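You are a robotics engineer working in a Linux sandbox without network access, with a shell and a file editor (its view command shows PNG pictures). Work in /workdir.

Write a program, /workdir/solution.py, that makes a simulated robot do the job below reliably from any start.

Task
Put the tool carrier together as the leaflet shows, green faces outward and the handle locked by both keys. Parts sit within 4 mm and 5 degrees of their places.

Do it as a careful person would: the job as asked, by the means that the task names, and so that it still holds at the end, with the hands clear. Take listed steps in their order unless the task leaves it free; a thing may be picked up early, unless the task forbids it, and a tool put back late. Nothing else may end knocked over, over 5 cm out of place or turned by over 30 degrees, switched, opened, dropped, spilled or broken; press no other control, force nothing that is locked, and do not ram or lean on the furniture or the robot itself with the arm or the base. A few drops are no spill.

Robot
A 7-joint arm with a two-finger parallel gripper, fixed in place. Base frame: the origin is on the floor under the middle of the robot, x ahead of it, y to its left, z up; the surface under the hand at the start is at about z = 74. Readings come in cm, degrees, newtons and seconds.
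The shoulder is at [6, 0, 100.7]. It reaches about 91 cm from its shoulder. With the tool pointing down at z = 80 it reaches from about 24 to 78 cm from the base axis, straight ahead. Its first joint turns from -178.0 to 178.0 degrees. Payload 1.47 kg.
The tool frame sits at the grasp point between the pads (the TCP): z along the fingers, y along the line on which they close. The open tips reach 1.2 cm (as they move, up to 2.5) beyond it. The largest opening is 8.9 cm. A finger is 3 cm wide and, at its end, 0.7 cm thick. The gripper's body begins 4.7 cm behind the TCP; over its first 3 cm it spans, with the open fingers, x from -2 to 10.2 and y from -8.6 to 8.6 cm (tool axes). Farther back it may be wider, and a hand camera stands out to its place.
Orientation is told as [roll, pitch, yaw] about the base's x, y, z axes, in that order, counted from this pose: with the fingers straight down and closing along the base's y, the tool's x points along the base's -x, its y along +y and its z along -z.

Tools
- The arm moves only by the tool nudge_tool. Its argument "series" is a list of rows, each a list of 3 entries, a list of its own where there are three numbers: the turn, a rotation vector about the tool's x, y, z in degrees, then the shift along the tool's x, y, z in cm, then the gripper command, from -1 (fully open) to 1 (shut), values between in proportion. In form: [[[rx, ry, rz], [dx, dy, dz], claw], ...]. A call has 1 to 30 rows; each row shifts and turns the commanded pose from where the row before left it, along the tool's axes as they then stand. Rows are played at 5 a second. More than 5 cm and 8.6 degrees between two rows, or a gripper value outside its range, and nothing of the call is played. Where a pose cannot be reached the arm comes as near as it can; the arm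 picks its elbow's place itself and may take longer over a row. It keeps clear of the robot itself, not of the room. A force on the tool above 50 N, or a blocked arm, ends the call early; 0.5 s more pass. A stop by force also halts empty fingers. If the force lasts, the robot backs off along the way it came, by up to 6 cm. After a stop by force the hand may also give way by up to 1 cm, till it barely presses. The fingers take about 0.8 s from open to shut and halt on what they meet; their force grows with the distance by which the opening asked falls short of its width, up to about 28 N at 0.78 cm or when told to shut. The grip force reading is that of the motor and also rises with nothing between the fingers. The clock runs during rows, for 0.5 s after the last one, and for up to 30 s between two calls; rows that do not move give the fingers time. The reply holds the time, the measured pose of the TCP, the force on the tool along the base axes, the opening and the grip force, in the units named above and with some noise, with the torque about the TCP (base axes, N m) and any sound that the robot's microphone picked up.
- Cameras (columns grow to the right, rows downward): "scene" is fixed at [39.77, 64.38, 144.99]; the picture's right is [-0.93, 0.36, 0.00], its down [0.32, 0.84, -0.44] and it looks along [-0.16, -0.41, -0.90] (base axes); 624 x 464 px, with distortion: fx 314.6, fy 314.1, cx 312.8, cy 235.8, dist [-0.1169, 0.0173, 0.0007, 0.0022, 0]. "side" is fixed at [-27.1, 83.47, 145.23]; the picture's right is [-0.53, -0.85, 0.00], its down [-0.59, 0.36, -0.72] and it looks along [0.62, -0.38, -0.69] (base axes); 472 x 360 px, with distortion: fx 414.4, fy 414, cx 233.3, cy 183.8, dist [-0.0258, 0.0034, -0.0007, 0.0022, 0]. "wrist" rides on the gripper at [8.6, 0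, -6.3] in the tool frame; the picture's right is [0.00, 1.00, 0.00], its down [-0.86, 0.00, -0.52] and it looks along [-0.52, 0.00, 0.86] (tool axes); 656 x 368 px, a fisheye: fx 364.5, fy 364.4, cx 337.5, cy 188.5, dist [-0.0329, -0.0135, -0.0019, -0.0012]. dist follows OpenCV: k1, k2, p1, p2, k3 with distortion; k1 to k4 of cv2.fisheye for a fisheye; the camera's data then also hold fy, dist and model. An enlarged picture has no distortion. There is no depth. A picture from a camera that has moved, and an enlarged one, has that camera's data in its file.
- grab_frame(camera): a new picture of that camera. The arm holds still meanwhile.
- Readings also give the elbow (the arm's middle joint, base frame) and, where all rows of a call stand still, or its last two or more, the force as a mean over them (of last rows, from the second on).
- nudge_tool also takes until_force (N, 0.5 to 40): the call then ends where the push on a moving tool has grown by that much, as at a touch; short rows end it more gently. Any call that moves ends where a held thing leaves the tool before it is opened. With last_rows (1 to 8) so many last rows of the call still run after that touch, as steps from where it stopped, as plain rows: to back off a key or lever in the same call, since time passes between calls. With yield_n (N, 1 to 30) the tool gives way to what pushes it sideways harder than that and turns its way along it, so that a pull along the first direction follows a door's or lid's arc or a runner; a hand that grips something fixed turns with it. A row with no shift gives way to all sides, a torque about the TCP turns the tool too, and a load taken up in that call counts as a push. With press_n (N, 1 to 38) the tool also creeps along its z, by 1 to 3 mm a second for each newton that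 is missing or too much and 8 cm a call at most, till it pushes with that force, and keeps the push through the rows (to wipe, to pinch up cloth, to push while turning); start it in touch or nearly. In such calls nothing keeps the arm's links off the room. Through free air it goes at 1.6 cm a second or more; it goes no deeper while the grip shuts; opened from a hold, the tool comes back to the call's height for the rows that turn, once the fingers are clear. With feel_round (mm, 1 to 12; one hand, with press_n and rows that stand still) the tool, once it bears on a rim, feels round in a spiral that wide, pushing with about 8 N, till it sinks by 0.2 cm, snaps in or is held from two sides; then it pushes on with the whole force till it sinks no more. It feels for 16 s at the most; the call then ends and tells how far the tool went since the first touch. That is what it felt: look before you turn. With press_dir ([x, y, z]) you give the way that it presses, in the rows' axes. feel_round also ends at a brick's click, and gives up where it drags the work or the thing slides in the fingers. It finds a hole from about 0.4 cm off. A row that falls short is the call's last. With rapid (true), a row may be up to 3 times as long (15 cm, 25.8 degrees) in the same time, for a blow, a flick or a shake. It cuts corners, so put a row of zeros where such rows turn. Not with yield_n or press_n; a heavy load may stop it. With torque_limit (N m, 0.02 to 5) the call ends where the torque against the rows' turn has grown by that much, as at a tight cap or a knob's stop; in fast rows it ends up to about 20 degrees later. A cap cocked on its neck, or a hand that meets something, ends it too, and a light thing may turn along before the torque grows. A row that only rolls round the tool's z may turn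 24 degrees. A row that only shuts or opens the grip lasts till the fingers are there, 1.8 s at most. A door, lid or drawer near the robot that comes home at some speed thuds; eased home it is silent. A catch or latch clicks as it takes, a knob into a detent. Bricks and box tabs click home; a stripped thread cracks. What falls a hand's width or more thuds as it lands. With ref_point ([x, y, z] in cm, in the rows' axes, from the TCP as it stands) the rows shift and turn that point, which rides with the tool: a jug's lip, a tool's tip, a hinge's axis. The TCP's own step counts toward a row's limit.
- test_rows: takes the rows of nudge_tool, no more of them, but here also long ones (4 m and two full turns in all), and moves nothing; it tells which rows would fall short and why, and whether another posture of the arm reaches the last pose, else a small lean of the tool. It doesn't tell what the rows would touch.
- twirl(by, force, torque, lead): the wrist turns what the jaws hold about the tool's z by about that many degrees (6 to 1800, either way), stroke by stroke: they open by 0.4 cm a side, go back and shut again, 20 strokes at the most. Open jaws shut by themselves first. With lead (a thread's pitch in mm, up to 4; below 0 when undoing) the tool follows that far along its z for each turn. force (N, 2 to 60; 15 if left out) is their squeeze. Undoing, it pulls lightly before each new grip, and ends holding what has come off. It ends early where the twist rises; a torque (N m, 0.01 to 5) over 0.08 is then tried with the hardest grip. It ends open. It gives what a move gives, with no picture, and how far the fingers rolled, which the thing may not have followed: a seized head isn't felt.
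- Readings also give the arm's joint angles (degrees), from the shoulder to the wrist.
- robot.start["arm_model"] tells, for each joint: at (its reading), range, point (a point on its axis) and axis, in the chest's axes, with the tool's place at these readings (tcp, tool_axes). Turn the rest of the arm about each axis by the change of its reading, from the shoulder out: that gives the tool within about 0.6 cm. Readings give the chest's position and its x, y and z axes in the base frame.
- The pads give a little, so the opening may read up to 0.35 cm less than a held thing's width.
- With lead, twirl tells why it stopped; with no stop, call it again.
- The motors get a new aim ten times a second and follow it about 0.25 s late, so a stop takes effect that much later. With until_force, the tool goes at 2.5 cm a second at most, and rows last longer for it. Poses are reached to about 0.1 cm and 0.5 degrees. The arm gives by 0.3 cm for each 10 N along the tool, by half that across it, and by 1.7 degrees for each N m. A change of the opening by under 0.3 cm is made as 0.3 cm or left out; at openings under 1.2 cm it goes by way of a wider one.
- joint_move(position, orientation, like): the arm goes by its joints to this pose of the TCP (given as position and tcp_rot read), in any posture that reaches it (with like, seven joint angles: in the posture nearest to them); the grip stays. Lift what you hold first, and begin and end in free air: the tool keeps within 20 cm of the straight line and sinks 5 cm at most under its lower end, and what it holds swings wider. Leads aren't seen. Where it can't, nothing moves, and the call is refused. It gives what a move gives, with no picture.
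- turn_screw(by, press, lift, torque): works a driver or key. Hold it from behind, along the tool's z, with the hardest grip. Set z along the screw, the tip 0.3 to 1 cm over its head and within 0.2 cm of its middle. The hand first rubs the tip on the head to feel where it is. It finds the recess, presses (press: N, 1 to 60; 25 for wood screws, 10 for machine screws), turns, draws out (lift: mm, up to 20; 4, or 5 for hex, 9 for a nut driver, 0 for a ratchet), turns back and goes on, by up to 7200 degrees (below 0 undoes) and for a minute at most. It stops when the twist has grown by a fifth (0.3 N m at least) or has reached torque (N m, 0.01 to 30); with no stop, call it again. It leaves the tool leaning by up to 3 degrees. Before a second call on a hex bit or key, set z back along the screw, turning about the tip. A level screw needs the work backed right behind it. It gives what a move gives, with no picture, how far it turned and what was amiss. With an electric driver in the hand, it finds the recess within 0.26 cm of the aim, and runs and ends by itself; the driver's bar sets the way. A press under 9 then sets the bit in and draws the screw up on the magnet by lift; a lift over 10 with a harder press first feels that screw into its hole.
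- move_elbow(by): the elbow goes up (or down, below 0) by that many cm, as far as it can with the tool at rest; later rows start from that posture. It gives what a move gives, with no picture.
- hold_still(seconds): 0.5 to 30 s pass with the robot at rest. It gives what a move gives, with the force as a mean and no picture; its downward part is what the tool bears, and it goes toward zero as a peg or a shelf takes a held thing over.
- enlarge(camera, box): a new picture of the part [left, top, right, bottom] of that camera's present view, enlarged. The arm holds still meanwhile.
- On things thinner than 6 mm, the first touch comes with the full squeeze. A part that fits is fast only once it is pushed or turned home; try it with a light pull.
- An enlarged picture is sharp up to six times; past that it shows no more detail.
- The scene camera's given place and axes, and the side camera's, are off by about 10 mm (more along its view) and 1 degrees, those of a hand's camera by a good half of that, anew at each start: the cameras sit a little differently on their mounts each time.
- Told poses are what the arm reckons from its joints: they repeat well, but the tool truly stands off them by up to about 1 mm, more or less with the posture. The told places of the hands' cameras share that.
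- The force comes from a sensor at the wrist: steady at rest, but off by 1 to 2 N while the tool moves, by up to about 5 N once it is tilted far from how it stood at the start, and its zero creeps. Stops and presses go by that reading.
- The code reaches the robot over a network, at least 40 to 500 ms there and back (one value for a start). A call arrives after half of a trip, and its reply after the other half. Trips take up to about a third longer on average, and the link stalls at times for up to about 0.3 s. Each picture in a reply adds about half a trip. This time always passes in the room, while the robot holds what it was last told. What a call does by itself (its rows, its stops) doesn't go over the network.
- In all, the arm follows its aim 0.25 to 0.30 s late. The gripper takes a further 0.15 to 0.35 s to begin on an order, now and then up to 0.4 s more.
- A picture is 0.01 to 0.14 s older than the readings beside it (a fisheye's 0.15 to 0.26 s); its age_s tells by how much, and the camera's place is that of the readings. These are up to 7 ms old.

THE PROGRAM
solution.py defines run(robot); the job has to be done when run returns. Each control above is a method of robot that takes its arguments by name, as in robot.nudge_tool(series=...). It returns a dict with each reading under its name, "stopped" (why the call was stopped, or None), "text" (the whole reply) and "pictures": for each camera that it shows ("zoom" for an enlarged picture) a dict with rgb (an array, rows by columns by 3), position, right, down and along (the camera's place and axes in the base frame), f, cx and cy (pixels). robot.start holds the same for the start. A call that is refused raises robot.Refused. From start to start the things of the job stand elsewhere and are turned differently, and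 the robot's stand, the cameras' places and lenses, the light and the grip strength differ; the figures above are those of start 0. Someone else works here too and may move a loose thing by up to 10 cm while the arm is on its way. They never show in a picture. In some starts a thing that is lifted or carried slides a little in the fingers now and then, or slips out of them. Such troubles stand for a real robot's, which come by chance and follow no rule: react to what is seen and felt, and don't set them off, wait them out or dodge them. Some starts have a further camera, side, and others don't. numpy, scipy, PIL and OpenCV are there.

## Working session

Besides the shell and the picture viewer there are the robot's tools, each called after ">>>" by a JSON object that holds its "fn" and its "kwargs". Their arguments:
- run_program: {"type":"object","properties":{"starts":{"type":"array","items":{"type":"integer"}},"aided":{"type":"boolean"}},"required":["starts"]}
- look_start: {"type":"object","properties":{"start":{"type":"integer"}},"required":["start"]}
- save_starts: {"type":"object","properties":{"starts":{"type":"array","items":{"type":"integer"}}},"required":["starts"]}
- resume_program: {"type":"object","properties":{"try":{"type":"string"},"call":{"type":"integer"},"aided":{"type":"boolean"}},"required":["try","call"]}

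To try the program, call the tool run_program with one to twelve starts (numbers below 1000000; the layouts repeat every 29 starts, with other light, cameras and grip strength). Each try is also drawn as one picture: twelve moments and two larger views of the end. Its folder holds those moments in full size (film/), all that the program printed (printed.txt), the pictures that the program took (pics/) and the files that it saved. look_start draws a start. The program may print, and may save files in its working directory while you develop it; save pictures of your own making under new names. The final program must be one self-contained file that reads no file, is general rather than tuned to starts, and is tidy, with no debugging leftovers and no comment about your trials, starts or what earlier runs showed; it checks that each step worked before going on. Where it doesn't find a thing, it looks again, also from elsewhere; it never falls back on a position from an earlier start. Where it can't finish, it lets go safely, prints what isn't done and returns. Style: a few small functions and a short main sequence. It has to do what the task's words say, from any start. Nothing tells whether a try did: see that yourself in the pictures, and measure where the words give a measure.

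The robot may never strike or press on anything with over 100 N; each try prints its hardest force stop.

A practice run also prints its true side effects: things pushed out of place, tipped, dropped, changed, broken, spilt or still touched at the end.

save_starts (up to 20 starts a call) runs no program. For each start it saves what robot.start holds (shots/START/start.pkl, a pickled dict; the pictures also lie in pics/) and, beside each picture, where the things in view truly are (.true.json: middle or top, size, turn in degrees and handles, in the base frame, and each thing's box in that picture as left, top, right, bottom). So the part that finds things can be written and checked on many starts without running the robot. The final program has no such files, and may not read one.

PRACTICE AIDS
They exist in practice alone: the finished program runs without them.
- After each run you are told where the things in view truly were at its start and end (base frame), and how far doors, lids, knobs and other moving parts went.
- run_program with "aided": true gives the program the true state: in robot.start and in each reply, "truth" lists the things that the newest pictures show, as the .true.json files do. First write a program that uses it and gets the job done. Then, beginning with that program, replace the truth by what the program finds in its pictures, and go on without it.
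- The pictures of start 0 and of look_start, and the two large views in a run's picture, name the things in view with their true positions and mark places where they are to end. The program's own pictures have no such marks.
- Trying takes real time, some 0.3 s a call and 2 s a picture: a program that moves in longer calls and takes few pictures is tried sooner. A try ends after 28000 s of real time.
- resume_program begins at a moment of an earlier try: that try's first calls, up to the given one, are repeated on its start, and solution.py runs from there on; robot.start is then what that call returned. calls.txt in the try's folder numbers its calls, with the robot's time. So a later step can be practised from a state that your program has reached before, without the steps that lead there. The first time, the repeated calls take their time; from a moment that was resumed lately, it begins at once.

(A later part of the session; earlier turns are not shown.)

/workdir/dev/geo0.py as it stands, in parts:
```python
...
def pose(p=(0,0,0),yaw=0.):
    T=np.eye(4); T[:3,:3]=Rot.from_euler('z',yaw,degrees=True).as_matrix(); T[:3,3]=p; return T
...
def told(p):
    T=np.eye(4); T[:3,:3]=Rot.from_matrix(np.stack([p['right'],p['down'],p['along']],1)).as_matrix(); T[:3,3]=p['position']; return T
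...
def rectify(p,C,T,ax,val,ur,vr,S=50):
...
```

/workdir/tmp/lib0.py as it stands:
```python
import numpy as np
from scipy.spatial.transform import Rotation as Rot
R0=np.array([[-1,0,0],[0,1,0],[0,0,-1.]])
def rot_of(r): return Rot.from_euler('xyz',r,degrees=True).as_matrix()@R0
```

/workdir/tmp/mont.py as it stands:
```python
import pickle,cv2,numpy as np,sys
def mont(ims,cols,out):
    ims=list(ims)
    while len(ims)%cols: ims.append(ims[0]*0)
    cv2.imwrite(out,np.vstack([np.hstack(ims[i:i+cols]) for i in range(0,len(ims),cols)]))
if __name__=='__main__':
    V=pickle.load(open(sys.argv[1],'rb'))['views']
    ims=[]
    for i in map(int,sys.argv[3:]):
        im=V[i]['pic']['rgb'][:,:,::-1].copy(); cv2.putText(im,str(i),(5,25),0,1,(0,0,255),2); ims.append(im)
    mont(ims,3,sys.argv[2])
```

```bash
cd /workdir/dev; cat > r2.py <<'EOF'
from fit0 import *
import sys; sys.path.insert(0,'../tmp')
from mont import mont
from lib0 import rot_of
V=pickle.load(open('../runs/007_start2/views.pkl','rb'))['views']
ims=[]
for i,ax in ((0,0),(1,0),(2,0),(3,1),(4,0)):
    v=V[i]; T=np.eye(4); T[:3,:3]=rot_of(v['r']['tcp_rot'])@np.diag([1,-1,-1.]); T[:3,3]=v['r']['position']
    ims.append(rectify(v['pic'],told(v['pic']),T,ax,0,(-12,12),(-5,20),26))
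im=V[7]['pic']['rgb'][:,:,::-1]; ims.append(cv2.resize(np.clip(im*1.6,0,255).astype(np.uint8),ims[0].shape[1::-1]))
mont(ims,3,'../tmp/a.png')
EOF
python3 r2.py
```

```text
(no output)
```

View /workdir/tmp/a.png

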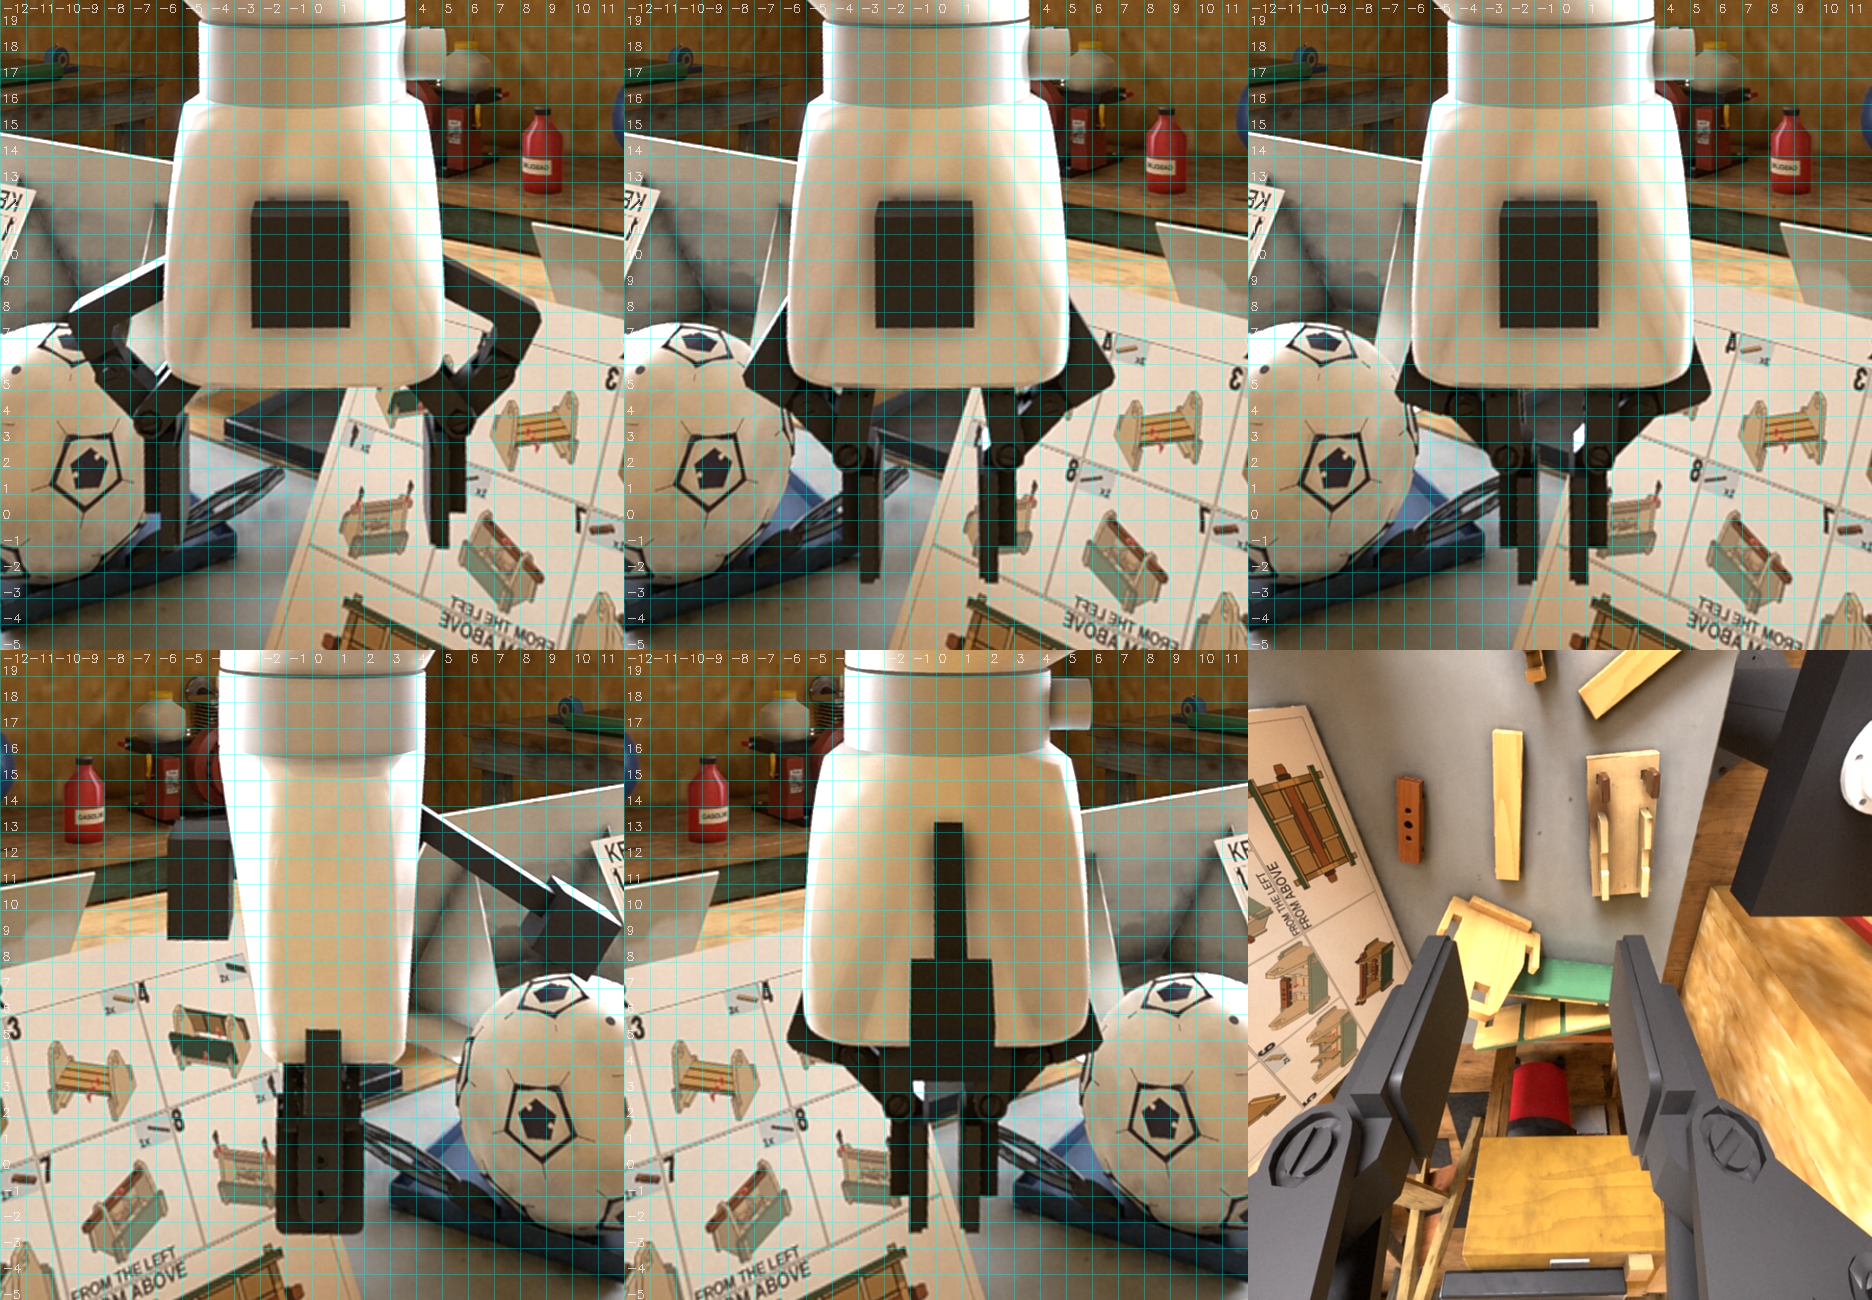

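```bash
mkdir -p /workdir/src; cd /workdir/src
cat > 10_base.py <<'EOF'
"""Puts the wooden tool carrier together in the order of its leaflet.

Lengths are in cm, angles in degrees, and a pose is a 4 x 4 matrix in the base frame.
"""
from itertools import combinations, product

import cv2
import numpy as np
from scipy import ndimage
from scipy.optimize import least_squares
from scipy.spatial import cKDTree
from scipy.spatial.transform import Rotation

inv, norm = np.linalg.inv, np.linalg.norm

TABLE = 74.0
SHOULDER = np.array([6.0, 0.0, 100.7])
FULL_OPEN = 8.88
DOWN = np.diag([-1.0, 1.0, -1.0, 1.0])
CAMERA = np.array([[0, -0.8561, -0.5168, 8.6], [1, 0, 0, 0], [0, -0.5168, 0.8561, -6.3], [0, 0, 0, 1]])


class Trouble(Exception):
    """A step did not work."""


# ---------------------------------------------------------------- poses

def shift(x=0.0, y=0.0, z=0.0):
    T = np.eye(4)
    T[:3, 3] = x, y, z
    return T


def turn(x=0.0, y=0.0, z=0.0):
    T = np.eye(4)
    T[:3, :3] = Rotation.from_rotvec([x, y, z], degrees=True).as_matrix()
    return T


def twist(v):
    return shift(*v[:3]) @ turn(*v[3:])


def untwist(T):
    return np.r_[T[:3, 3], Rotation.from_matrix(T[:3, :3]).as_rotvec(degrees=True)]


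def apply(T, points):
    return points @ T[:3, :3].T + T[:3, 3]


def unit(v):
    return v / (norm(v, axis=-1, keepdims=True) + 1e-12)


def wrap(angle):
    return (angle + 180) % 360 - 180


def heading(v):
    return np.degrees(np.arctan2(v[1], v[0]))


def gap(A, B):
    """Distance and angle between two poses."""
    v = untwist(inv(A) @ B)
    return norm(v[:3]), norm(v[3:])


def around(bearing, radius, z):
    return shift(*SHOULDER[:2], z) @ turn(z=bearing) @ shift(radius)


EOF
cat > 30_arm.py <<'EOF'
# ---------------------------------------------------------------- the arm

def spare_reach(tool):
    """How much farther the arm could stretch, or fold, with the tool at this pose."""
    axis = tool[:3, 2]
    wrist = tool[:3, 3] - 24.7 * axis - SHOULDER
    along = wrist @ axis
    stretched = 64.9 - np.hypot(along, norm(wrist - along * axis) - 7.6)
    return min(stretched, norm(wrist[:2]) - 17, norm(tool[:2, 3] - SHOULDER[:2]) - 19)


def polar(tool):
    """Bearing, radius, height, roll of the last joint and lean of a tool pose."""
    offset = tool[:3, 3] - SHOULDER
    bearing = heading(offset)
    axis = (turn(z=-bearing) @ tool)[:3, 2]
    lean = unit(np.cross([0, 0, -1], axis)) * np.degrees(np.arccos(np.clip(-axis[2], -1, 1)))
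    roll = heading((turn(*-lean) @ turn(z=-bearing) @ tool)[:3, 0])
    return np.array([bearing, norm(offset[:2]), tool[2, 3], roll, *lean[:2]])


def unpolar(v):
    return around(*v[:3]) @ turn(*v[4:]) @ turn(z=v[3] + 180) @ DOWN


def line(start, goal, step=3.5):
    """Poses on the straight way to goal, a row apart."""
    distance, angle = gap(start, goal)
    n = max(1, int(np.ceil(max(distance / step, angle / min(8.0, 4 * step)))))
    v = untwist(inv(start) @ goal)
    return [start @ twist(v * k / n) for k in range(1, n + 1)]


class Arm:
    """Plays poses as rows and keeps the latest readings."""

    def __init__(self, robot):
        self.robot = robot
        self.width = FULL_OPEN
        self.read(robot.start)

    def read(self, reply):
        lean = Rotation.from_euler("xyz", reply["tcp_rot"], degrees=True).as_rotvec(degrees=True)
        self.pose = shift(*reply["position"]) @ turn(*lean) @ DOWN
        self.opening = reply["opening"]
        self.force = np.array(reply["ft_force"])
        self.last_joint = reply["joint angles"][6]
        return reply["stopped"]

    def play(self, poses, width=None, rest=1, **guard):
        """Runs through the poses; gives the reason if the robot stopped early."""
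        self.width = self.width if width is None else width
        claw = float(np.clip(1 - 2 * self.width / FULL_OPEN, -1, 1))
        poses = [self.pose] + list(poses)
        steps = [untwist(inv(a) @ b) for a, b in zip(poses, poses[1:])] + [np.zeros(6)] * rest
        rows = [[v[3:].tolist(), v[:3].tolist(), claw] for v in steps]
        for k in range(0, len(rows), 30):
            stopped = self.read(self.robot.nudge_tool(series=rows[k:k + 30], **guard))
            if stopped:
                return stopped

    def go(self, goal, step=3.5, **options):
        return self.play(line(self.pose, goal, step), **options)

    def jaws(self, width):
        self.play([], width)

    def arc(self, start, goal):
        """Poses on a way round the shoulder that keeps the last joint in its range."""
        a, b = polar(start), polar(goal)
        a[3] = wrap(a[3] + self.last_joint) - self.last_joint
        fine = [unpolar(a + (b - a) * t) for t in np.linspace(0, 1, 9)]
        steps = np.array([gap(p, q) for p, q in zip(fine, fine[1:])])
        n = max(1, int(np.ceil(8 * (steps / [4.0, 7.8]).max())))
        return [unpolar(a + (b - a) * k / n) for k in range(1, n + 1)]

    def picture(self, centre, half):
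        """An enlarged wrist picture of a square window, given as tangents off the optical axis."""
        row = np.clip(centre[1], -0.5, 0.5)
        half = np.clip(half + abs(centre[1] - row), 0.14, 1.2)
        rays = np.array([[centre[0] - half, row], [centre[0] + half, row]])
        (left, top), (right, low) = unit(rays) * np.arctan(norm(rays, axis=1))[:, None] * 360 + [337.5, 188.5]
        top = np.clip((top + low) / 2, 8, 360)
        box = [max(left, 0), top - 8, min(right, 656), top + 8]
        return self.robot.enlarge(camera="wrist", box=[float(b) for b in box])["pictures"]["zoom"]


EOF
cat > hooks_survey.py <<'EOF'
import pickle
def aimed(target, roll, pitch, height):
    tool = shift(*target[:3,3]) @ turn(z=heading(target[:2,3]-SHOULDER[:2])+roll+180) @ DOWN @ turn(y=pitch)
    cam = tool @ CAMERA
    back = (cam[2,3]-TABLE-height)/cam[2,2]
    return shift(*(target[:3,3]-cam[:3,3]-cam[:3,2]*(height/-cam[2,2]))) @ tool

def run(robot):
    arm=Arm(robot); out=[]
    arm.go(shift(z=113-arm.pose[2,3])@arm.pose)
    tour=[(85,58,0,31,46),(60,56,0,31,46),(35,54,0,31,46),(10,52,0,31,46),(-15,50,0,31,46),(-38,52,0,31,46),
          (-5,52,-100,8,45),(30,56,-100,8,45),(65,58,-100,8,45),(45,56,100,8,45),(10,54,100,8,45)]
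    for b,r,roll,pitch,h in tour:
        goal=aimed(around(b,r,TABLE),roll,pitch,h)
        s=arm.play(arm.arc(arm.pose,goal),rest=2)
        pic=arm.picture((0,-0.1),0.72)
        print(b,np.round(goal[:3,3],1),np.round(gap(goal,arm.pose),2),round(spare_reach(goal),1),s,arm.last_joint,pic['f'])
        out.append(dict(pic=pic,tool=arm.pose,opening=arm.opening))
    pickle.dump(dict(views=out),open('views.pkl','wb'))
EOF
cat > build.sh <<'EOF'
#!/bin/bash
cd /workdir/src; cat [0-9]*.py "$@" > /workdir/solution.py; python3 -m py_compile /workdir/solution.py
EOF
chmod +x build.sh; ./build.sh hooks_survey.py; cd ..; python3 -c "
from solution import *
for b,r,roll,pitch,h in [(85,58,0,31,46),(-5,52,-100,8,45),(45,56,100,8,45)]:
    g=aimed(around(b,r,TABLE),roll,pitch,h); print(np.round(g@CAMERA,2),polar(g),spare_reach(g),gap(g,unpolar(polar(g))))
"
```

```text
[[ 1.000e+00 -9.000e-02 -0.000e+00  1.106e+01]
 [-9.000e-02 -1.000e+00 -0.000e+00  5.787e+01]
 [ 0.000e+00  0.000e+00 -1.000e+00  1.200e+02]
 [ 0.000e+00  0.000e+00  0.000e+00  1.000e+00]] [ 8.50000000e+01  5.39678602e+01  1.10170519e+02 -1.22779954e-14
 -6.29382169e-15 -3.10000000e+01] 21.074115037935677 (np.float64(2.0116800053149086e-14), np.float64(6.017247598901386e-11))
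[[-9.700e-01  2.400e-01  1.000e-01  5.283e+01]
 [ 2.600e-01  8.900e-01  3.800e-01 -2.309e+01]
 [ 0.000e+00  3.900e-01 -9.200e-01  1.190e+02]
 [ 0.000e+00  0.000e+00  0.000e+00  1.000e+00]] [-17.84136034  51.27303753 111.5644225  -87.15863966  -7.99016491
  -0.39656615] 8.792800547119988 (np.float64(1.464821375527116e-14), np.float64(5.7454702814551134e-11))
[[  0.57   0.75   0.32  29.86]
 [  0.82  -0.53  -0.23  50.62]
 [  0.     0.39  -0.92 119.  ]
 [  0.     0.     0.     1.  ]] [ 56.91822602  55.1801561  111.5644225   88.08177398   7.99551695
  -0.26778485] 5.657189768702338 (np.float64(1.464821375527116e-14), np.float64(5.7453907516513184e-11))
```

>>> {"fn": "run_program", "kwargs": {"starts": [0,1,2,3,4,5,6,7,8,9], "aided": true}}

```text
start 0: the program ran to its end; ended at 45 s after 23 calls; force stops 0; side effects: none; picture: runs/008_start0/film.png
truly, at the start (base frame, cm): carrier end middle [33.3, 57.9, 81.5], turned -47.0 degrees; carrier end middle [57.6, 35.9, 81.5], turned -138.0 degrees; floor slat middle [47.7, 54.7, 74.7], turned 54.0 degrees; floor slat middle [51.4, 45.2, 74.7], turned 48.0 degrees; floor slat middle [51.0, 17.9, 74.7], turned -40.0 degrees; carrier side middle [31.4, 69.1, 77.2], turned 61.0 degrees; carrier divider middle [21.4, 45.0, 76.4], turned 61.0 degrees; handle key middle [29.1, 40.8, 77.3], turned 61.0 degrees; carrier side middle [19.4, 67.8, 77.2], turned -127.0 degrees; carrier divider middle [23.8, 49.2, 76.4], turned 61.0 degrees; handle key middle [31.5, 45.0, 77.3], turned 61.0 degrees; bit holder middle [38.1, 34.5, 74.8], turned -141.0 degrees; handle bar middle [16.9, 76.4, 75.1], turned 50.0 degrees; slotted stand middle [24.7, 46.0, 74.9], turned -29.0 degrees
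truly, at the end (base frame, cm): carrier end middle [33.3, 57.9, 81.5], turned -47.0 degrees; carrier end middle [57.6, 35.9, 81.5], turned -138.0 degrees; floor slat middle [47.7, 54.7, 74.7], turned 54.0 degrees; floor slat middle [51.4, 45.2, 74.7], turned 48.0 degrees; floor slat middle [51.0, 17.9, 74.7], turned -40.0 degrees; carrier side middle [31.4, 69.1, 77.2], turned 61.0 degrees; carrier divider middle [21.4, 45.0, 76.4], turned 61.0 degrees; handle key middle [29.1, 40.8, 77.3], turned 61.0 degrees; carrier side middle [19.4, 67.8, 77.2], turned -127.0 degrees; carrier divider middle [23.8, 49.2, 76.4], turned 61.0 degrees; handle key middle [31.5, 45.0, 77.3], turned 61.0 degrees; bit holder middle [38.1, 34.5, 74.8], turned -141.0 degrees; handle bar middle [16.9, 76.4, 75.1], turned 50.0 degrees; walnut rail middle [68.0, 12.1, 74.9], turned 44.0 degrees; soccer ball middle [81.6, 39.3, 84.2], turned -51.0 degrees; walnut rail middle [73.7, 6.5, 74.9], turned 46.0 degrees
85 [ 10.7  53.8 110.2] [0.05 0.22] 21.1 None -3.1 452.9
60 [ 32.   45.  110.2] [0.15 0.46] 22.2 None -0.2 452.9
35 [ 46.9  28.7 110.2] [0.13 0.42] 20.2 None 3.7 452.9
10 [ 53.2   8.3 110.2] [0.05 0.2 ] 18.2 None 9.2 452.9
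-15 [ 50.4 -11.9 110.2] [0.11 0.26] 16.2 None 16.1 452.9
-38 [ 43.8 -29.5 110.2] [0.1  0.37] 18.2 None 19.2 452.9
-5 [ 54.8 -15.7 111.6] [0.07 0.3 ] 8.8 None 88.6 452.9
30 [ 58.5  17.1 111.6] [0.26 0.34] 5.7 None 90.3 452.9
65 [ 40.   45.9 111.6] [0.13 0.1 ] 4.1 None 93.1 452.9
45 [ 36.1  46.2 111.6] [0.04 0.22] 5.7 None -85.9 452.9
10 [ 55.2  20.3 111.6] [0.13 0.15] 7.2 None -89.5 452.9

start 1: the program ran to its end; ended at 35 s after 23 calls; force stops 0; side effects: none; picture: runs/008_start1/film.png
truly, at the start (base frame, cm): carrier end middle [54.0, 8.3, 81.5], turned -97.0 degrees; carrier end middle [64.9, -11.1, 81.5], turned 151.0 degrees; floor slat middle [50.4, -26.5, 74.7], turned 1.0 degrees; floor slat middle [47.1, -37.1, 74.7], turned -167.0 degrees; floor slat middle [49.0, -12.3, 74.7], turned -12.0 degrees; carrier side middle [57.1, 24.3, 77.2], turned 3.0 degrees; carrier divider middle [38.7, 7.4, 76.4], turned 0.0 degrees; handle key middle [38.7, -1.4, 77.3], turned 0.0 degrees; carrier side middle [55.0, 30.0, 77.2], turned -177.0 degrees; carrier divider middle [43.5, 7.3, 76.4], turned 0.0 degrees; handle key middle [43.5, -1.5, 77.3], turned 0.0 degrees; bit holder middle [60.4, 2.3, 74.8], turned 171.0 degrees; handle bar middle [54.0, 18.4, 75.1], turned -6.0 degrees; slotted stand middle [41.1, 5.0, 74.9], turned -90.0 degrees
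truly, at the end (base frame, cm): carrier end middle [54.0, 8.3, 81.5], turned -97.0 degrees; carrier end middle [64.9, -11.1, 81.5], turned 151.0 degrees; floor slat middle [50.4, -26.5, 74.7], turned 1.0 degrees; floor slat middle [47.1, -37.1, 74.7], turned -167.0 degrees; floor slat middle [49.0, -12.3, 74.7], turned -12.0 degrees; carrier side middle [57.1, 24.3, 77.2], turned 3.0 degrees; carrier divider middle [38.7, 7.4, 76.4], turned 0.0 degrees; handle key middle [38.7, -1.4, 77.3], turned 0.0 degrees; carrier side middle [55.0, 30.0, 77.2], turned -177.0 degrees; carrier divider middle [43.5, 7.3, 76.4], turned 0.0 degrees; handle key middle [43.5, -1.5, 77.3], turned 0.0 degrees; bit holder middle [60.4, 2.3, 74.8], turned 171.0 degrees; handle bar middle [54.0, 18.4, 75.1], turned -6.0 degrees; slotted stand middle [41.1, 5.0, 74.9], turned -90.0 degrees; carrier leaflet middle [85.5, 4.5, 87.3], turned -85.0 degrees
85 [ 10.7  53.8 110.2] [0.14 0.17] 21.1 None -8.9 452.9
60 [ 32.   45.  110.2] [0.03 0.38] 22.2 None -8.3 452.9
35 [ 46.9  28.7 110.2] [0.14 0.14] 20.2 None -4.9 452.9
10 [ 53.2   8.3 110.2] [0.08 0.14] 18.2 None -0.9 452.9
-15 [ 50.4 -11.9 110.2] [0.1  0.33] 16.2 None 4.4 452.9
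-38 [ 43.8 -29.5 110.2] [0.01 0.36] 18.2 None 7.3 452.9
-5 [ 54.8 -15.7 111.6] [0.1  0.26] 8.8 None 91.5 452.9
30 [ 58.5  17.1 111.6] [0.06 0.15] 5.7 None 94.4 452.9
65 [ 40.   45.9 111.6] [0.09 0.13] 4.1 None 97.6 452.9
45 [ 36.1  46.2 111.6] [0.03 0.22] 5.7 None -76.2 452.9
10 [ 55.2  20.3 111.6] [0.1  0.21] 7.2 None -80.7 452.9

start 2: the program ran to its end; ended at 35 s after 23 calls; force stops 0; side effects: none; picture: runs/008_start2/film.png
truly, at the start (base frame, cm): carrier end middle [52.5, 21.4, 81.5], turned -120.0 degrees; carrier end middle [46.6, -13.6, 81.5], turned -169.0 degrees; floor slat middle [34.5, -9.8, 74.7], turned 37.0 degrees; floor slat middle [50.0, 6.2, 74.7], turned 86.0 degrees; floor slat middle [43.6, -25.1, 74.7], turned 7.0 degrees; carrier side middle [41.2, 30.9, 77.2], turned -9.0 degrees; carrier divider middle [34.0, 10.3, 76.4], turned 5.0 degrees; handle key middle [34.8, 1.6, 77.3], turned 5.0 degrees; carrier side middle [46.4, 39.2, 77.2], turned -164.0 degrees; carrier divider middle [38.7, 10.8, 76.4], turned 5.0 degrees; handle key middle [39.6, 2.0, 77.3], turned 5.0 degrees; bit holder middle [61.5, 7.4, 74.8], turned 78.0 degrees; handle bar middle [42.6, 46.1, 75.1], turned 177.0 degrees; slotted stand middle [36.6, 8.2, 74.9], turned -85.0 degrees; carrier leaflet middle [77.4, 17.2, 87.3], turned -86.0 degrees
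truly, at the end (base frame, cm): carrier end middle [52.5, 21.4, 81.5], turned -120.0 degrees; carrier end middle [46.6, -13.6, 81.5], turned -169.0 degrees; floor slat middle [34.5, -9.8, 74.7], turned 37.0 degrees; floor slat middle [50.0, 6.2, 74.7], turned 86.0 degrees; floor slat middle [43.6, -25.1, 74.7], turned 7.0 degrees; carrier side middle [41.2, 30.9, 77.2], turned -9.0 degrees; carrier divider middle [34.0, 10.3, 76.4], turned 5.0 degrees; handle key middle [34.8, 1.6, 77.3], turned 5.0 degrees; carrier side middle [46.4, 39.2, 77.2], turned -164.0 degrees; carrier divider middle [38.7, 10.8, 76.4], turned 5.0 degrees; handle key middle [39.6, 2.0, 77.3], turned 5.0 degrees; bit holder middle [61.5, 7.4, 74.8], turned 78.0 degrees; handle bar middle [42.6, 46.1, 75.1], turned 177.0 degrees; carrier leaflet middle [77.4, 17.2, 87.3], turned -86.0 degrees; slotted stand middle [36.6, 8.2, 74.9], turned -85.0 degrees
85 [ 10.7  53.8 110.2] [0.1  0.28] 21.1 None -7.7 452.9
60 [ 32.   45.  110.2] [0.12 0.37] 22.2 None -5.7 452.9
35 [ 46.9  28.7 110.2] [0.08 0.52] 20.2 None -2.4 452.9
10 [ 53.2   8.3 110.2] [0.05 0.14] 18.2 None 2.0 452.9
-15 [ 50.4 -11.9 110.2] [0.1  0.28] 16.2 None 7.2 452.9
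-38 [ 43.8 -29.5 110.2] [0.1 0.2] 18.2 None 10.6 452.9
-5 [ 54.8 -15.7 111.6] [0.07 0.34] 8.8 None 91.0 452.9
30 [ 58.5  17.1 111.6] [0.12 0.42] 5.7 None 92.9 452.9
65 [ 40.   45.9 111.6] [0.08 0.45] 4.1 None 96.4 452.9
45 [ 36.1  46.2 111.6] [0.07 0.47] 5.7 None -78.8 452.9
10 [ 55.2  20.3 111.6] [0.1  0.41] 7.2 None -84.8 452.9

start 3: the program ran to its end; ended at 41 s after 23 calls; force stops 0; side effects: none; picture: runs/008_start3/film.png
truly, at the start (base frame, cm): carrier end middle [56.7, 12.1, 81.5], turned -83.0 degrees; carrier end middle [58.3, -25.5, 81.5], turned -164.0 degrees; floor slat middle [38.8, -10.8, 74.7], turned -26.0 degrees; floor slat middle [41.5, -21.7, 74.7], turned -12.0 degrees; floor slat middle [39.0, -34.6, 74.7], turned 26.0 degrees; carrier side middle [49.7, 22.6, 77.2], turned 9.0 degrees; carrier divider middle [37.4, 12.6, 76.4], turned -2.0 degrees; handle key middle [37.1, 3.8, 77.3], turned -2.0 degrees; carrier side middle [43.5, 28.1, 77.2], turned -178.0 degrees; carrier divider middle [42.2, 12.5, 76.4], turned -2.0 degrees; handle key middle [41.9, 3.7, 77.3], turned -2.0 degrees; bit holder middle [58.9, 0.1, 74.8], turned -143.0 degrees; handle bar middle [47.8, 35.5, 75.1], turned 4.0 degrees; slotted stand middle [39.7, 10.2, 74.9], turned -92.0 degrees
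truly, at the end (base frame, cm): carrier end middle [56.7, 12.1, 81.5], turned -83.0 degrees; carrier end middle [58.3, -25.5, 81.5], turned -164.0 degrees; floor slat middle [38.8, -10.8, 74.7], turned -26.0 degrees; floor slat middle [41.5, -21.7, 74.7], turned -12.0 degrees; floor slat middle [39.0, -34.6, 74.7], turned 26.0 degrees; carrier side middle [49.7, 22.6, 77.2], turned 9.0 degrees; carrier divider middle [37.4, 12.6, 76.4], turned -2.0 degrees; handle key middle [37.1, 3.8, 77.3], turned -2.0 degrees; carrier side middle [43.5, 28.1, 77.2], turned -178.0 degrees; carrier divider middle [42.2, 12.5, 76.4], turned -2.0 degrees; handle key middle [41.9, 3.7, 77.3], turned -2.0 degrees; bit holder middle [58.9, 0.1, 74.8], turned -143.0 degrees; handle bar middle [47.8, 35.5, 75.1], turned 4.0 degrees; carrier leaflet middle [77.0, 3.0, 87.3], turned -95.0 degrees; slotted stand middle [39.7, 10.2, 74.9], turned -92.0 degrees
85 [ 10.7  53.8 110.2] [0.16 0.22] 21.1 None -8.3 452.9
60 [ 32.   45.  110.2] [0.09 0.33] 22.2 None -6.7 452.9
35 [ 46.9  28.7 110.2] [0.05 0.2 ] 20.2 None -4.2 452.9
10 [ 53.2   8.3 110.2] [0.05 0.2 ] 18.2 None 0.1 452.9
-15 [ 50.4 -11.9 110.2] [0.09 0.28] 16.2 None 5.9 452.9
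-38 [ 43.8 -29.5 110.2] [0.06 0.1 ] 18.2 None 9.6 452.9
-5 [ 54.8 -15.7 111.6] [0.04 0.33] 8.8 None 90.8 452.9
30 [ 58.5  17.1 111.6] [0.13 0.3 ] 5.7 None 93.5 452.9
65 [ 40.   45.9 111.6] [0.21 0.33] 4.1 None 97.2 452.9
45 [ 36.1  46.2 111.6] [0.07 0.2 ] 5.7 None -77.9 452.9
10 [ 55.2  20.3 111.6] [0.13 0.3 ] 7.2 None -83.0 452.9

start 4: the program ran to its end; ended at 44 s after 23 calls; force stops 0; side effects: none; picture: runs/008_start4/film.png
truly, at the start (base frame, cm): carrier end middle [55.7, 26.3, 81.5], turned -74.0 degrees; carrier end middle [57.9, -8.9, 81.5], turned 159.0 degrees; floor slat middle [40.6, 3.3, 74.7], turned -17.0 degrees; floor slat middle [38.8, -6.5, 74.7], turned -7.0 degrees; floor slat middle [43.6, -17.0, 74.7], turned -22.0 degrees; carrier side middle [46.1, 36.9, 77.2], turned -2.0 degrees; carrier divider middle [35.2, 27.3, 76.4], turned 3.0 degrees; handle key middle [35.7, 18.5, 77.3], turned 3.0 degrees; carrier side middle [42.2, 42.2, 77.2], turned -178.0 degrees; carrier divider middle [40.0, 27.6, 76.4], turned 3.0 degrees; handle key middle [40.5, 18.8, 77.3], turned 3.0 degrees; bit holder middle [54.1, 14.9, 74.8], turned -69.0 degrees; handle bar middle [52.2, 51.0, 75.1], turned 0.0 degrees; slotted stand middle [37.7, 25.1, 74.9], turned -87.0 degrees; carrier leaflet middle [76.6, 15.9, 87.3], turned -84.0 degrees
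truly, at the end (base frame, cm): carrier end middle [55.7, 26.3, 81.5], turned -74.0 degrees; carrier end middle [57.9, -8.9, 81.5], turned 159.0 degrees; floor slat middle [40.6, 3.3, 74.7], turned -17.0 degrees; floor slat middle [38.8, -6.5, 74.7], turned -7.0 degrees; floor slat middle [43.6, -17.0, 74.7], turned -22.0 degrees; carrier side middle [46.1, 36.9, 77.2], turned -2.0 degrees; carrier divider middle [35.2, 27.3, 76.4], turned 3.0 degrees; handle key middle [35.7, 18.5, 77.3], turned 3.0 degrees; carrier side middle [42.2, 42.2, 77.2], turned -178.0 degrees; carrier divider middle [40.0, 27.6, 76.4], turned 3.0 degrees; handle key middle [40.5, 18.8, 77.3], turned 3.0 degrees; bit holder middle [54.1, 14.9, 74.8], turned -69.0 degrees; handle bar middle [52.2, 51.0, 75.1], turned 0.0 degrees; carrier leaflet middle [76.6, 15.9, 87.3], turned -84.0 degrees; slotted stand middle [37.7, 25.1, 74.9], turned -87.0 degrees
85 [ 10.7  53.8 110.2] [0.05 0.14] 21.1 None -1.6 452.9
60 [ 32.   45.  110.2] [0.08 0.28] 22.2 None 1.4 452.9
35 [ 46.9  28.7 110.2] [0.11 0.48] 20.2 None 5.1 452.9
10 [ 53.2   8.3 110.2] [0.13 0.1 ] 18.2 None 12.3 452.9
-15 [ 50.4 -11.9 110.2] [0.12 0.28] 16.2 None 19.0 452.9
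-38 [ 43.8 -29.5 110.2] [0.06 0.17] 18.2 None 21.8 452.9
-5 [ 54.8 -15.7 111.6] [0.12 0.13] 8.8 None 88.0 452.9
30 [ 58.5  17.1 111.6] [0.08 0.16] 5.7 None 89.2 452.9
65 [ 40.   45.9 111.6] [0.07 0.16] 4.1 None 91.4 452.9
45 [ 36.1  46.2 111.6] [0.1  0.28] 5.7 None -86.7 452.9
10 [ 55.2  20.3 111.6] [0.07 0.47] 7.2 None -90.4 452.9

start 5: the program ran to its end; ended at 35 s after 23 calls; force stops 0; side effects: none; picture: runs/008_start5/film.png
truly, at the start (base frame, cm): carrier end middle [30.6, 50.0, 81.5], turned -40.0 degrees; carrier end middle [56.9, 29.3, 81.5], turned -135.0 degrees; floor slat middle [54.2, 40.4, 74.7], turned -33.0 degrees; floor slat middle [39.3, 21.6, 74.7], turned 71.0 degrees; floor slat middle [52.7, 7.7, 74.7], turned -139.0 degrees; carrier side middle [24.9, 58.0, 77.2], turned 22.0 degrees; carrier divider middle [23.5, 31.7, 76.4], turned 52.0 degrees; handle key middle [30.4, 26.3, 77.3], turned 52.0 degrees; carrier side middle [10.7, 55.3, 77.2], turned -132.0 degrees; carrier divider middle [26.4, 35.5, 76.4], turned 52.0 degrees; handle key middle [33.4, 30.1, 77.3], turned 52.0 degrees; bit holder middle [42.0, 37.2, 74.8], turned -64.0 degrees; handle bar middle [15.2, 66.7, 75.1], turned 49.0 degrees; slotted stand middle [26.9, 32.1, 74.9], turned -38.0 degrees
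truly, at the end (base frame, cm): carrier end middle [30.6, 50.0, 81.5], turned -40.0 degrees; carrier end middle [56.9, 29.3, 81.5], turned -135.0 degrees; floor slat middle [54.2, 40.4, 74.7], turned -33.0 degrees; floor slat middle [39.3, 21.6, 74.7], turned 71.0 degrees; floor slat middle [52.7, 7.7, 74.7], turned -139.0 degrees; carrier side middle [24.9, 58.0, 77.2], turned 22.0 degrees; carrier divider middle [23.5, 31.7, 76.4], turned 52.0 degrees; handle key middle [30.4, 26.3, 77.3], turned 52.0 degrees; carrier side middle [10.7, 55.3, 77.2], turned -132.0 degrees; carrier divider middle [26.4, 35.5, 76.4], turned 52.0 degrees; handle key middle [33.4, 30.1, 77.3], turned 52.0 degrees; bit holder middle [42.0, 37.2, 74.8], turned -64.0 degrees; handle bar middle [15.2, 66.7, 75.1], turned 49.0 degrees; walnut rail middle [61.0, 5.1, 74.9], turned 44.0 degrees; soccer ball middle [81.6, 37.5, 84.2], turned -64.0 degrees; walnut rail middle [66.6, -0.6, 74.9], turned 46.0 degrees
85 [ 10.7  53.8 110.2] [0.01 0.14] 21.1 None -4.9 452.9
60 [ 32.   45.  110.2] [0.13 0.14] 22.2 None -2.2 452.9
35 [ 46.9  28.7 110.2] [0.08 0.14] 20.2 None 1.1 452.9
10 [ 53.2   8.3 110.2] [0.13 0.36] 18.2 None 6.0 452.9
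-15 [ 50.4 -11.9 110.2] [0.1  0.36] 16.2 None 12.1 452.9
-38 [ 43.8 -29.5 110.2] [0.02 0.38] 18.2 None 15.2 452.9
-5 [ 54.8 -15.7 111.6] [0.13 0.5 ] 8.8 None 89.8 452.9
30 [ 58.5  17.1 111.6] [0.2  0.33] 5.7 None 91.5 452.9
65 [ 40.   45.9 111.6] [0.09 0.28] 4.1 None 94.5 452.9
45 [ 36.1  46.2 111.6] [0.05 0.34] 5.7 None -83.1 452.9
10 [ 55.2  20.3 111.6] [0.11 0.34] 7.2 None -87.6 452.9

start 6: the program ran to its end; ended at 42 s after 24 calls; force stops 0; side effects: none; picture: runs/008_start6/film.png
truly, at the start (base frame, cm): carrier end middle [54.9, 24.6, 81.5], turned -120.0 degrees; carrier end middle [56.6, -11.9, 81.5], turned -178.0 degrees; floor slat middle [59.7, 10.0, 74.7], turned -34.0 degrees; floor slat middle [42.2, -16.1, 74.7], turned -178.0 degrees; floor slat middle [39.2, -28.6, 74.7], turned -3.0 degrees; carrier side middle [55.5, 32.5, 77.2], turned -6.0 degrees; carrier divider middle [37.3, 17.6, 76.4], turned -7.0 degrees; handle key middle [36.3, 8.9, 77.3], turned -7.0 degrees; carrier side middle [43.1, 39.8, 77.2], turned -171.0 degrees; carrier divider middle [42.1, 17.1, 76.4], turned -7.0 degrees; handle key middle [41.0, 8.3, 77.3], turned -7.0 degrees; bit holder middle [39.3, -6.3, 74.8], turned 174.0 degrees; handle bar middle [53.0, 47.1, 75.1], turned -6.0 degrees; walnut rail middle [41.7, -34.5, 74.9], turned -1.0 degrees; soccer ball middle [75.9, -28.1, 84.2], turned -65.0 degrees; walnut rail middle [41.7, -42.5, 74.9], turned 1.0 degrees
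truly, at the end (base frame, cm): carrier end middle [54.9, 24.6, 81.5], turned -120.0 degrees; carrier end middle [56.6, -11.9, 81.5], turned -178.0 degrees; floor slat middle [59.7, 10.0, 74.7], turned -34.0 degrees; floor slat middle [42.2, -16.1, 74.7], turned -178.0 degrees; floor slat middle [39.2, -28.6, 74.7], turned -3.0 degrees; carrier side middle [55.5, 32.5, 77.2], turned -6.0 degrees; carrier divider middle [37.3, 17.6, 76.4], turned -7.0 degrees; handle key middle [36.3, 8.9, 77.3], turned -7.0 degrees; carrier side middle [43.1, 39.8, 77.2], turned -171.0 degrees; carrier divider middle [42.1, 17.1, 76.4], turned -7.0 degrees; handle key middle [41.0, 8.3, 77.3], turned -7.0 degrees; bit holder middle [39.3, -6.3, 74.8], turned 174.0 degrees; handle bar middle [53.0, 47.1, 75.1], turned -6.0 degrees; slotted stand middle [39.4, 15.0, 74.9], turned -97.0 degrees; carrier leaflet middle [83.7, 17.4, 87.3], turned -86.0 degrees
85 [ 10.7  53.8 110.2] [0.12 0.14] 21.1 None -16.7 452.9
60 [ 32.   45.  110.2] [0.05 0.22] 22.2 None -14.8 452.9
35 [ 46.9  28.7 110.2] [0.11 0.26] 20.2 None -12.4 452.9
10 [ 53.2   8.3 110.2] [0.07 0.36] 18.2 None -9.1 452.9
-15 [ 50.4 -11.9 110.2] [0.07 0.  ] 16.2 None -4.5 452.9
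-38 [ 43.8 -29.5 110.2] [0.1  0.14] 18.2 None -0.3 452.9
-5 [ 54.8 -15.7 111.6] [0.11 0.45] 8.8 None 93.3 452.9
30 [ 58.5  17.1 111.6] [0.09 0.34] 5.7 None 98.6 452.9
65 [ 40.   45.9 111.6] [0.05 0.32] 4.1 None 102.2 452.9
45 [ 36.1  46.2 111.6] [0.06 0.26] 5.7 None -65.3 452.9
10 [ 55.2  20.3 111.6] [0.11 0.32] 7.2 None -64.0 452.9

start 7: the program ran to its end; ended at 37 s after 23 calls; force stops 0; side effects: none; picture: runs/008_start7/film.png
truly, at the start (base frame, cm): carrier end middle [38.1, 54.9, 81.5], turned -28.0 degrees; carrier end middle [59.5, 35.2, 81.5], turned -142.0 degrees; floor slat middle [43.6, 27.1, 74.7], turned 40.0 degrees; floor slat middle [52.4, 24.6, 74.7], turned 40.0 degrees; floor slat middle [56.6, 13.5, 74.7], turned 36.0 degrees; carrier side middle [18.7, 59.4, 77.2], turned 49.0 degrees; carrier divider middle [19.6, 45.6, 76.4], turned 31.0 degrees; handle key middle [24.2, 38.1, 77.3], turned 31.0 degrees; carrier side middle [13.2, 62.6, 77.2], turned -130.0 degrees; carrier divider middle [23.7, 48.1, 76.4], turned 31.0 degrees; handle key middle [28.3, 40.5, 77.3], turned 31.0 degrees; bit holder middle [42.1, 43.8, 74.8], turned 133.0 degrees; handle bar middle [7.0, 66.3, 75.1], turned -137.0 degrees; walnut rail middle [64.5, 8.6, 74.9], turned 44.0 degrees
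truly, at the end (base frame, cm): carrier end middle [38.1, 54.9, 81.5], turned -28.0 degrees; carrier end middle [59.5, 35.2, 81.5], turned -142.0 degrees; floor slat middle [43.6, 27.1, 74.7], turned 40.0 degrees; floor slat middle [52.4, 24.6, 74.7], turned 40.0 degrees; floor slat middle [56.6, 13.5, 74.7], turned 36.0 degrees; carrier side middle [18.7, 59.4, 77.2], turned 49.0 degrees; carrier divider middle [19.6, 45.6, 76.4], turned 31.0 degrees; handle key middle [24.2, 38.1, 77.3], turned 31.0 degrees; carrier side middle [13.2, 62.6, 77.2], turned -130.0 degrees; carrier divider middle [23.7, 48.1, 76.4], turned 31.0 degrees; handle key middle [28.3, 40.5, 77.3], turned 31.0 degrees; bit holder middle [42.1, 43.8, 74.8], turned 133.0 degrees; handle bar middle [7.0, 66.3, 75.1], turned -137.0 degrees; walnut rail middle [64.5, 8.6, 74.9], turned 44.0 degrees; soccer ball middle [83.4, 34.5, 84.2], turned -28.0 degrees; walnut rail middle [70.2, 3.0, 74.9], turned 46.0 degrees
85 [ 10.7  53.8 110.2] [0.11 0.14] 21.1 None -1.8 452.9
60 [ 32.   45.  110.2] [0.11 0.26] 22.2 None 1.2 452.9
35 [ 46.9  28.7 110.2] [0.12 0.22] 20.2 None 6.3 452.9
10 [ 53.2   8.3 110.2] [0.12 0.17] 18.2 None 12.6 452.9
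-15 [ 50.4 -11.9 110.2] [0.05 0.28] 16.2 None 18.8 452.9
-38 [ 43.8 -29.5 110.2] [0.03 0.28] 18.2 None 21.8 452.9
-5 [ 54.8 -15.7 111.6] [0.08 0.14] 8.8 None 88.0 452.9
30 [ 58.5  17.1 111.6] [0.13 0.29] 5.7 None 89.2 452.9
65 [ 40.   45.9 111.6] [0.18 0.51] 4.1 None 91.5 452.9
45 [ 36.1  46.2 111.6] [0.08 0.14] 5.7 None -86.8 452.9
10 [ 55.2  20.3 111.6] [0.09 0.2 ] 7.2 None -90.0 452.9

start 8: the program ran to its end; ended at 36 s after 23 calls; force stops 0; side effects: none; picture: runs/008_start8/film.png
truly, at the start (base frame, cm): carrier end middle [31.3, 64.5, 81.5], turned -76.0 degrees; carrier end middle [59.7, 35.5, 81.5], turned -102.0 degrees; floor slat middle [40.4, 44.9, 74.7], turned 114.0 degrees; floor slat middle [45.7, 28.3, 74.7], turned -114.0 degrees; floor slat middle [49.8, 17.0, 74.7], turned 42.0 degrees; carrier side middle [21.7, 67.5, 77.2], turned 44.0 degrees; carrier divider middle [21.6, 41.5, 76.4], turned 52.0 degrees; handle key middle [28.5, 36.0, 77.3], turned 52.0 degrees; carrier side middle [14.8, 70.4, 77.2], turned -123.0 degrees; carrier divider middle [24.5, 45.2, 76.4], turned 52.0 degrees; handle key middle [31.5, 39.8, 77.3], turned 52.0 degrees; bit holder middle [49.7, 49.8, 74.8], turned -37.0 degrees; handle bar middle [10.0, 76.6, 75.1], turned 41.0 degrees
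truly, at the end (base frame, cm): carrier end middle [31.3, 64.5, 81.5], turned -76.0 degrees; carrier end middle [59.7, 35.5, 81.5], turned -102.0 degrees; floor slat middle [40.4, 44.9, 74.7], turned 114.0 degrees; floor slat middle [45.7, 28.3, 74.7], turned -114.0 degrees; floor slat middle [49.8, 17.0, 74.7], turned 42.0 degrees; carrier side middle [21.7, 67.5, 77.2], turned 44.0 degrees; carrier divider middle [21.6, 41.5, 76.4], turned 52.0 degrees; handle key middle [28.5, 36.0, 77.3], turned 52.0 degrees; carrier side middle [14.8, 70.4, 77.2], turned -123.0 degrees; carrier divider middle [24.5, 45.2, 76.4], turned 52.0 degrees; handle key middle [31.5, 39.8, 77.3], turned 52.0 degrees; bit holder middle [49.7, 49.8, 74.8], turned -37.0 degrees; handle bar middle [10.0, 76.6, 75.1], turned 41.0 degrees; walnut rail middle [61.0, 12.1, 74.9], turned 44.0 degrees; walnut rail middle [66.6, 6.5, 74.9], turned 46.0 degrees; walnut rail middle [77.9, 17.8, 74.9], turned -44.0 degrees
85 [ 10.7  53.8 110.2] [0.1 0. ] 21.1 None 1.2 452.9
60 [ 32.   45.  110.2] [0.03 0.28] 22.2 None 5.5 452.9
35 [ 46.9  28.7 110.2] [0.13 0.41] 20.2 None 11.4 452.9
10 [ 53.2   8.3 110.2] [0.15 0.2 ] 18.2 None 18.2 452.9
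-15 [ 50.4 -11.9 110.2] [0.02 0.32] 16.2 None 24.6 452.9
-38 [ 43.8 -29.5 110.2] [0.13 0.26] 18.2 None 28.5 452.9
-5 [ 54.8 -15.7 111.6] [0.11 0.39] 8.8 None 86.1 452.9
30 [ 58.5  17.1 111.6] [0.08 0.29] 5.7 None 85.7 452.9
65 [ 40.   45.9 111.6] [0.06 0.17] 4.1 None 88.9 452.9
45 [ 36.1  46.2 111.6] [0.1  0.16] 5.7 None -89.6 452.9
10 [ 55.2  20.3 111.6] [0.11 0.32] 7.2 None -91.8 452.9

start 9: the program ran to its end; ended at 34 s after 23 calls; force stops 0; side effects: none; picture: runs/008_start9/film.png
truly, at the start (base frame, cm): carrier end middle [29.1, 58.2, 81.5], turned -24.0 degrees; carrier end middle [61.9, 29.8, 81.5], turned -119.0 degrees; floor slat middle [37.8, 47.4, 74.7], turned 36.0 degrees; floor slat middle [44.3, 23.3, 74.7], turned 3.0 degrees; floor slat middle [55.5, 13.8, 74.7], turned 80.0 degrees; carrier side middle [18.7, 59.3, 77.2], turned 38.0 degrees; carrier divider middle [19.5, 40.5, 76.4], turned 51.0 degrees; handle key middle [26.3, 34.9, 77.3], turned 51.0 degrees; carrier side middle [19.6, 70.5, 77.2], turned -125.0 degrees; carrier divider middle [22.5, 44.2, 76.4], turned 51.0 degrees; handle key middle [29.3, 38.6, 77.3], turned 51.0 degrees; bit holder middle [40.1, 36.7, 74.8], turned -163.0 degrees; handle bar middle [6.9, 66.9, 75.1], turned 42.0 degrees; slotted stand middle [22.9, 40.8, 74.9], turned -39.0 degrees; carrier leaflet middle [55.6, 62.5, 87.3], turned -38.0 degrees
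truly, at the end (base frame, cm): carrier end middle [29.1, 58.2, 81.5], turned -24.0 degrees; carrier end middle [61.9, 29.8, 81.5], turned -119.0 degrees; floor slat middle [37.8, 47.4, 74.7], turned 36.0 degrees; floor slat middle [44.3, 23.3, 74.7], turned 3.0 degrees; floor slat middle [55.5, 13.8, 74.7], turned 80.0 degrees; carrier side middle [18.7, 59.3, 77.2], turned 38.0 degrees; carrier divider middle [19.5, 40.5, 76.4], turned 51.0 degrees; handle key middle [26.3, 34.9, 77.3], turned 51.0 degrees; carrier side middle [19.6, 70.5, 77.2], turned -125.0 degrees; carrier divider middle [22.5, 44.2, 76.4], turned 51.0 degrees; handle key middle [29.3, 38.6, 77.3], turned 51.0 degrees; bit holder middle [40.1, 36.7, 74.8], turned -163.0 degrees; handle bar middle [6.9, 66.9, 75.1], turned 42.0 degrees; walnut rail middle [64.5, 8.6, 74.9], turned 44.0 degrees; walnut rail middle [70.2, 3.0, 74.9], turned 46.0 degrees; soccer ball middle [82.2, 42.9, 84.2], turned -60.0 degrees
85 [ 10.7  53.8 110.2] [0.03 0.28] 21.1 None -4.8 452.9
60 [ 32.   45.  110.2] [0.09 0.48] 22.2 None -2.8 452.9
35 [ 46.9  28.7 110.2] [0.13 0.28] 20.2 None 1.1 452.9
10 [ 53.2   8.3 110.2] [0.08 0.27] 18.2 None 5.7 452.9
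-15 [ 50.4 -11.9 110.2] [0.06 0.27] 16.2 None 11.8 452.9
-38 [ 43.8 -29.5 110.2] [0.06 0.36] 18.2 None 15.1 452.9
-5 [ 54.8 -15.7 111.6] [0.1 0.3] 8.8 None 89.9 452.9
30 [ 58.5  17.1 111.6] [0.13 0.23] 5.7 None 91.4 452.9
65 [ 40.   45.9 111.6] [0.06 0.14] 4.1 None 94.5 452.9
45 [ 36.1  46.2 111.6] [0.02 0.2 ] 5.7 None -83.1 452.9
10 [ 55.2  20.3 111.6] [0.1 0.3] 7.2 None -87.6 452.9
```

```bash
cd /workdir; python3 - <<'EOF'
import pickle,cv2,numpy as np,sys
sys.path.insert(0,'tmp')
from mont import mont
V=pickle.load(open('runs/008_start0/views.pkl','rb'))['views']
ims=[cv2.resize(v['pic']['rgb'][:,:,::-1],(440,440),interpolation=cv2.INTER_AREA) for v in V[:4]]
for s in (1,2,3,4,5,6,7,8):
    V=pickle.load(open(f'runs/008_start{s}/views.pkl','rb'))['views']
    ims.append(cv2.resize(V[[2,3,7,9][s%4]]['pic']['rgb'][:,:,::-1],(440,440),interpolation=cv2.INTER_AREA))
mont(ims,4,'tmp/a.png')
EOF
```

```text
(no output)
```

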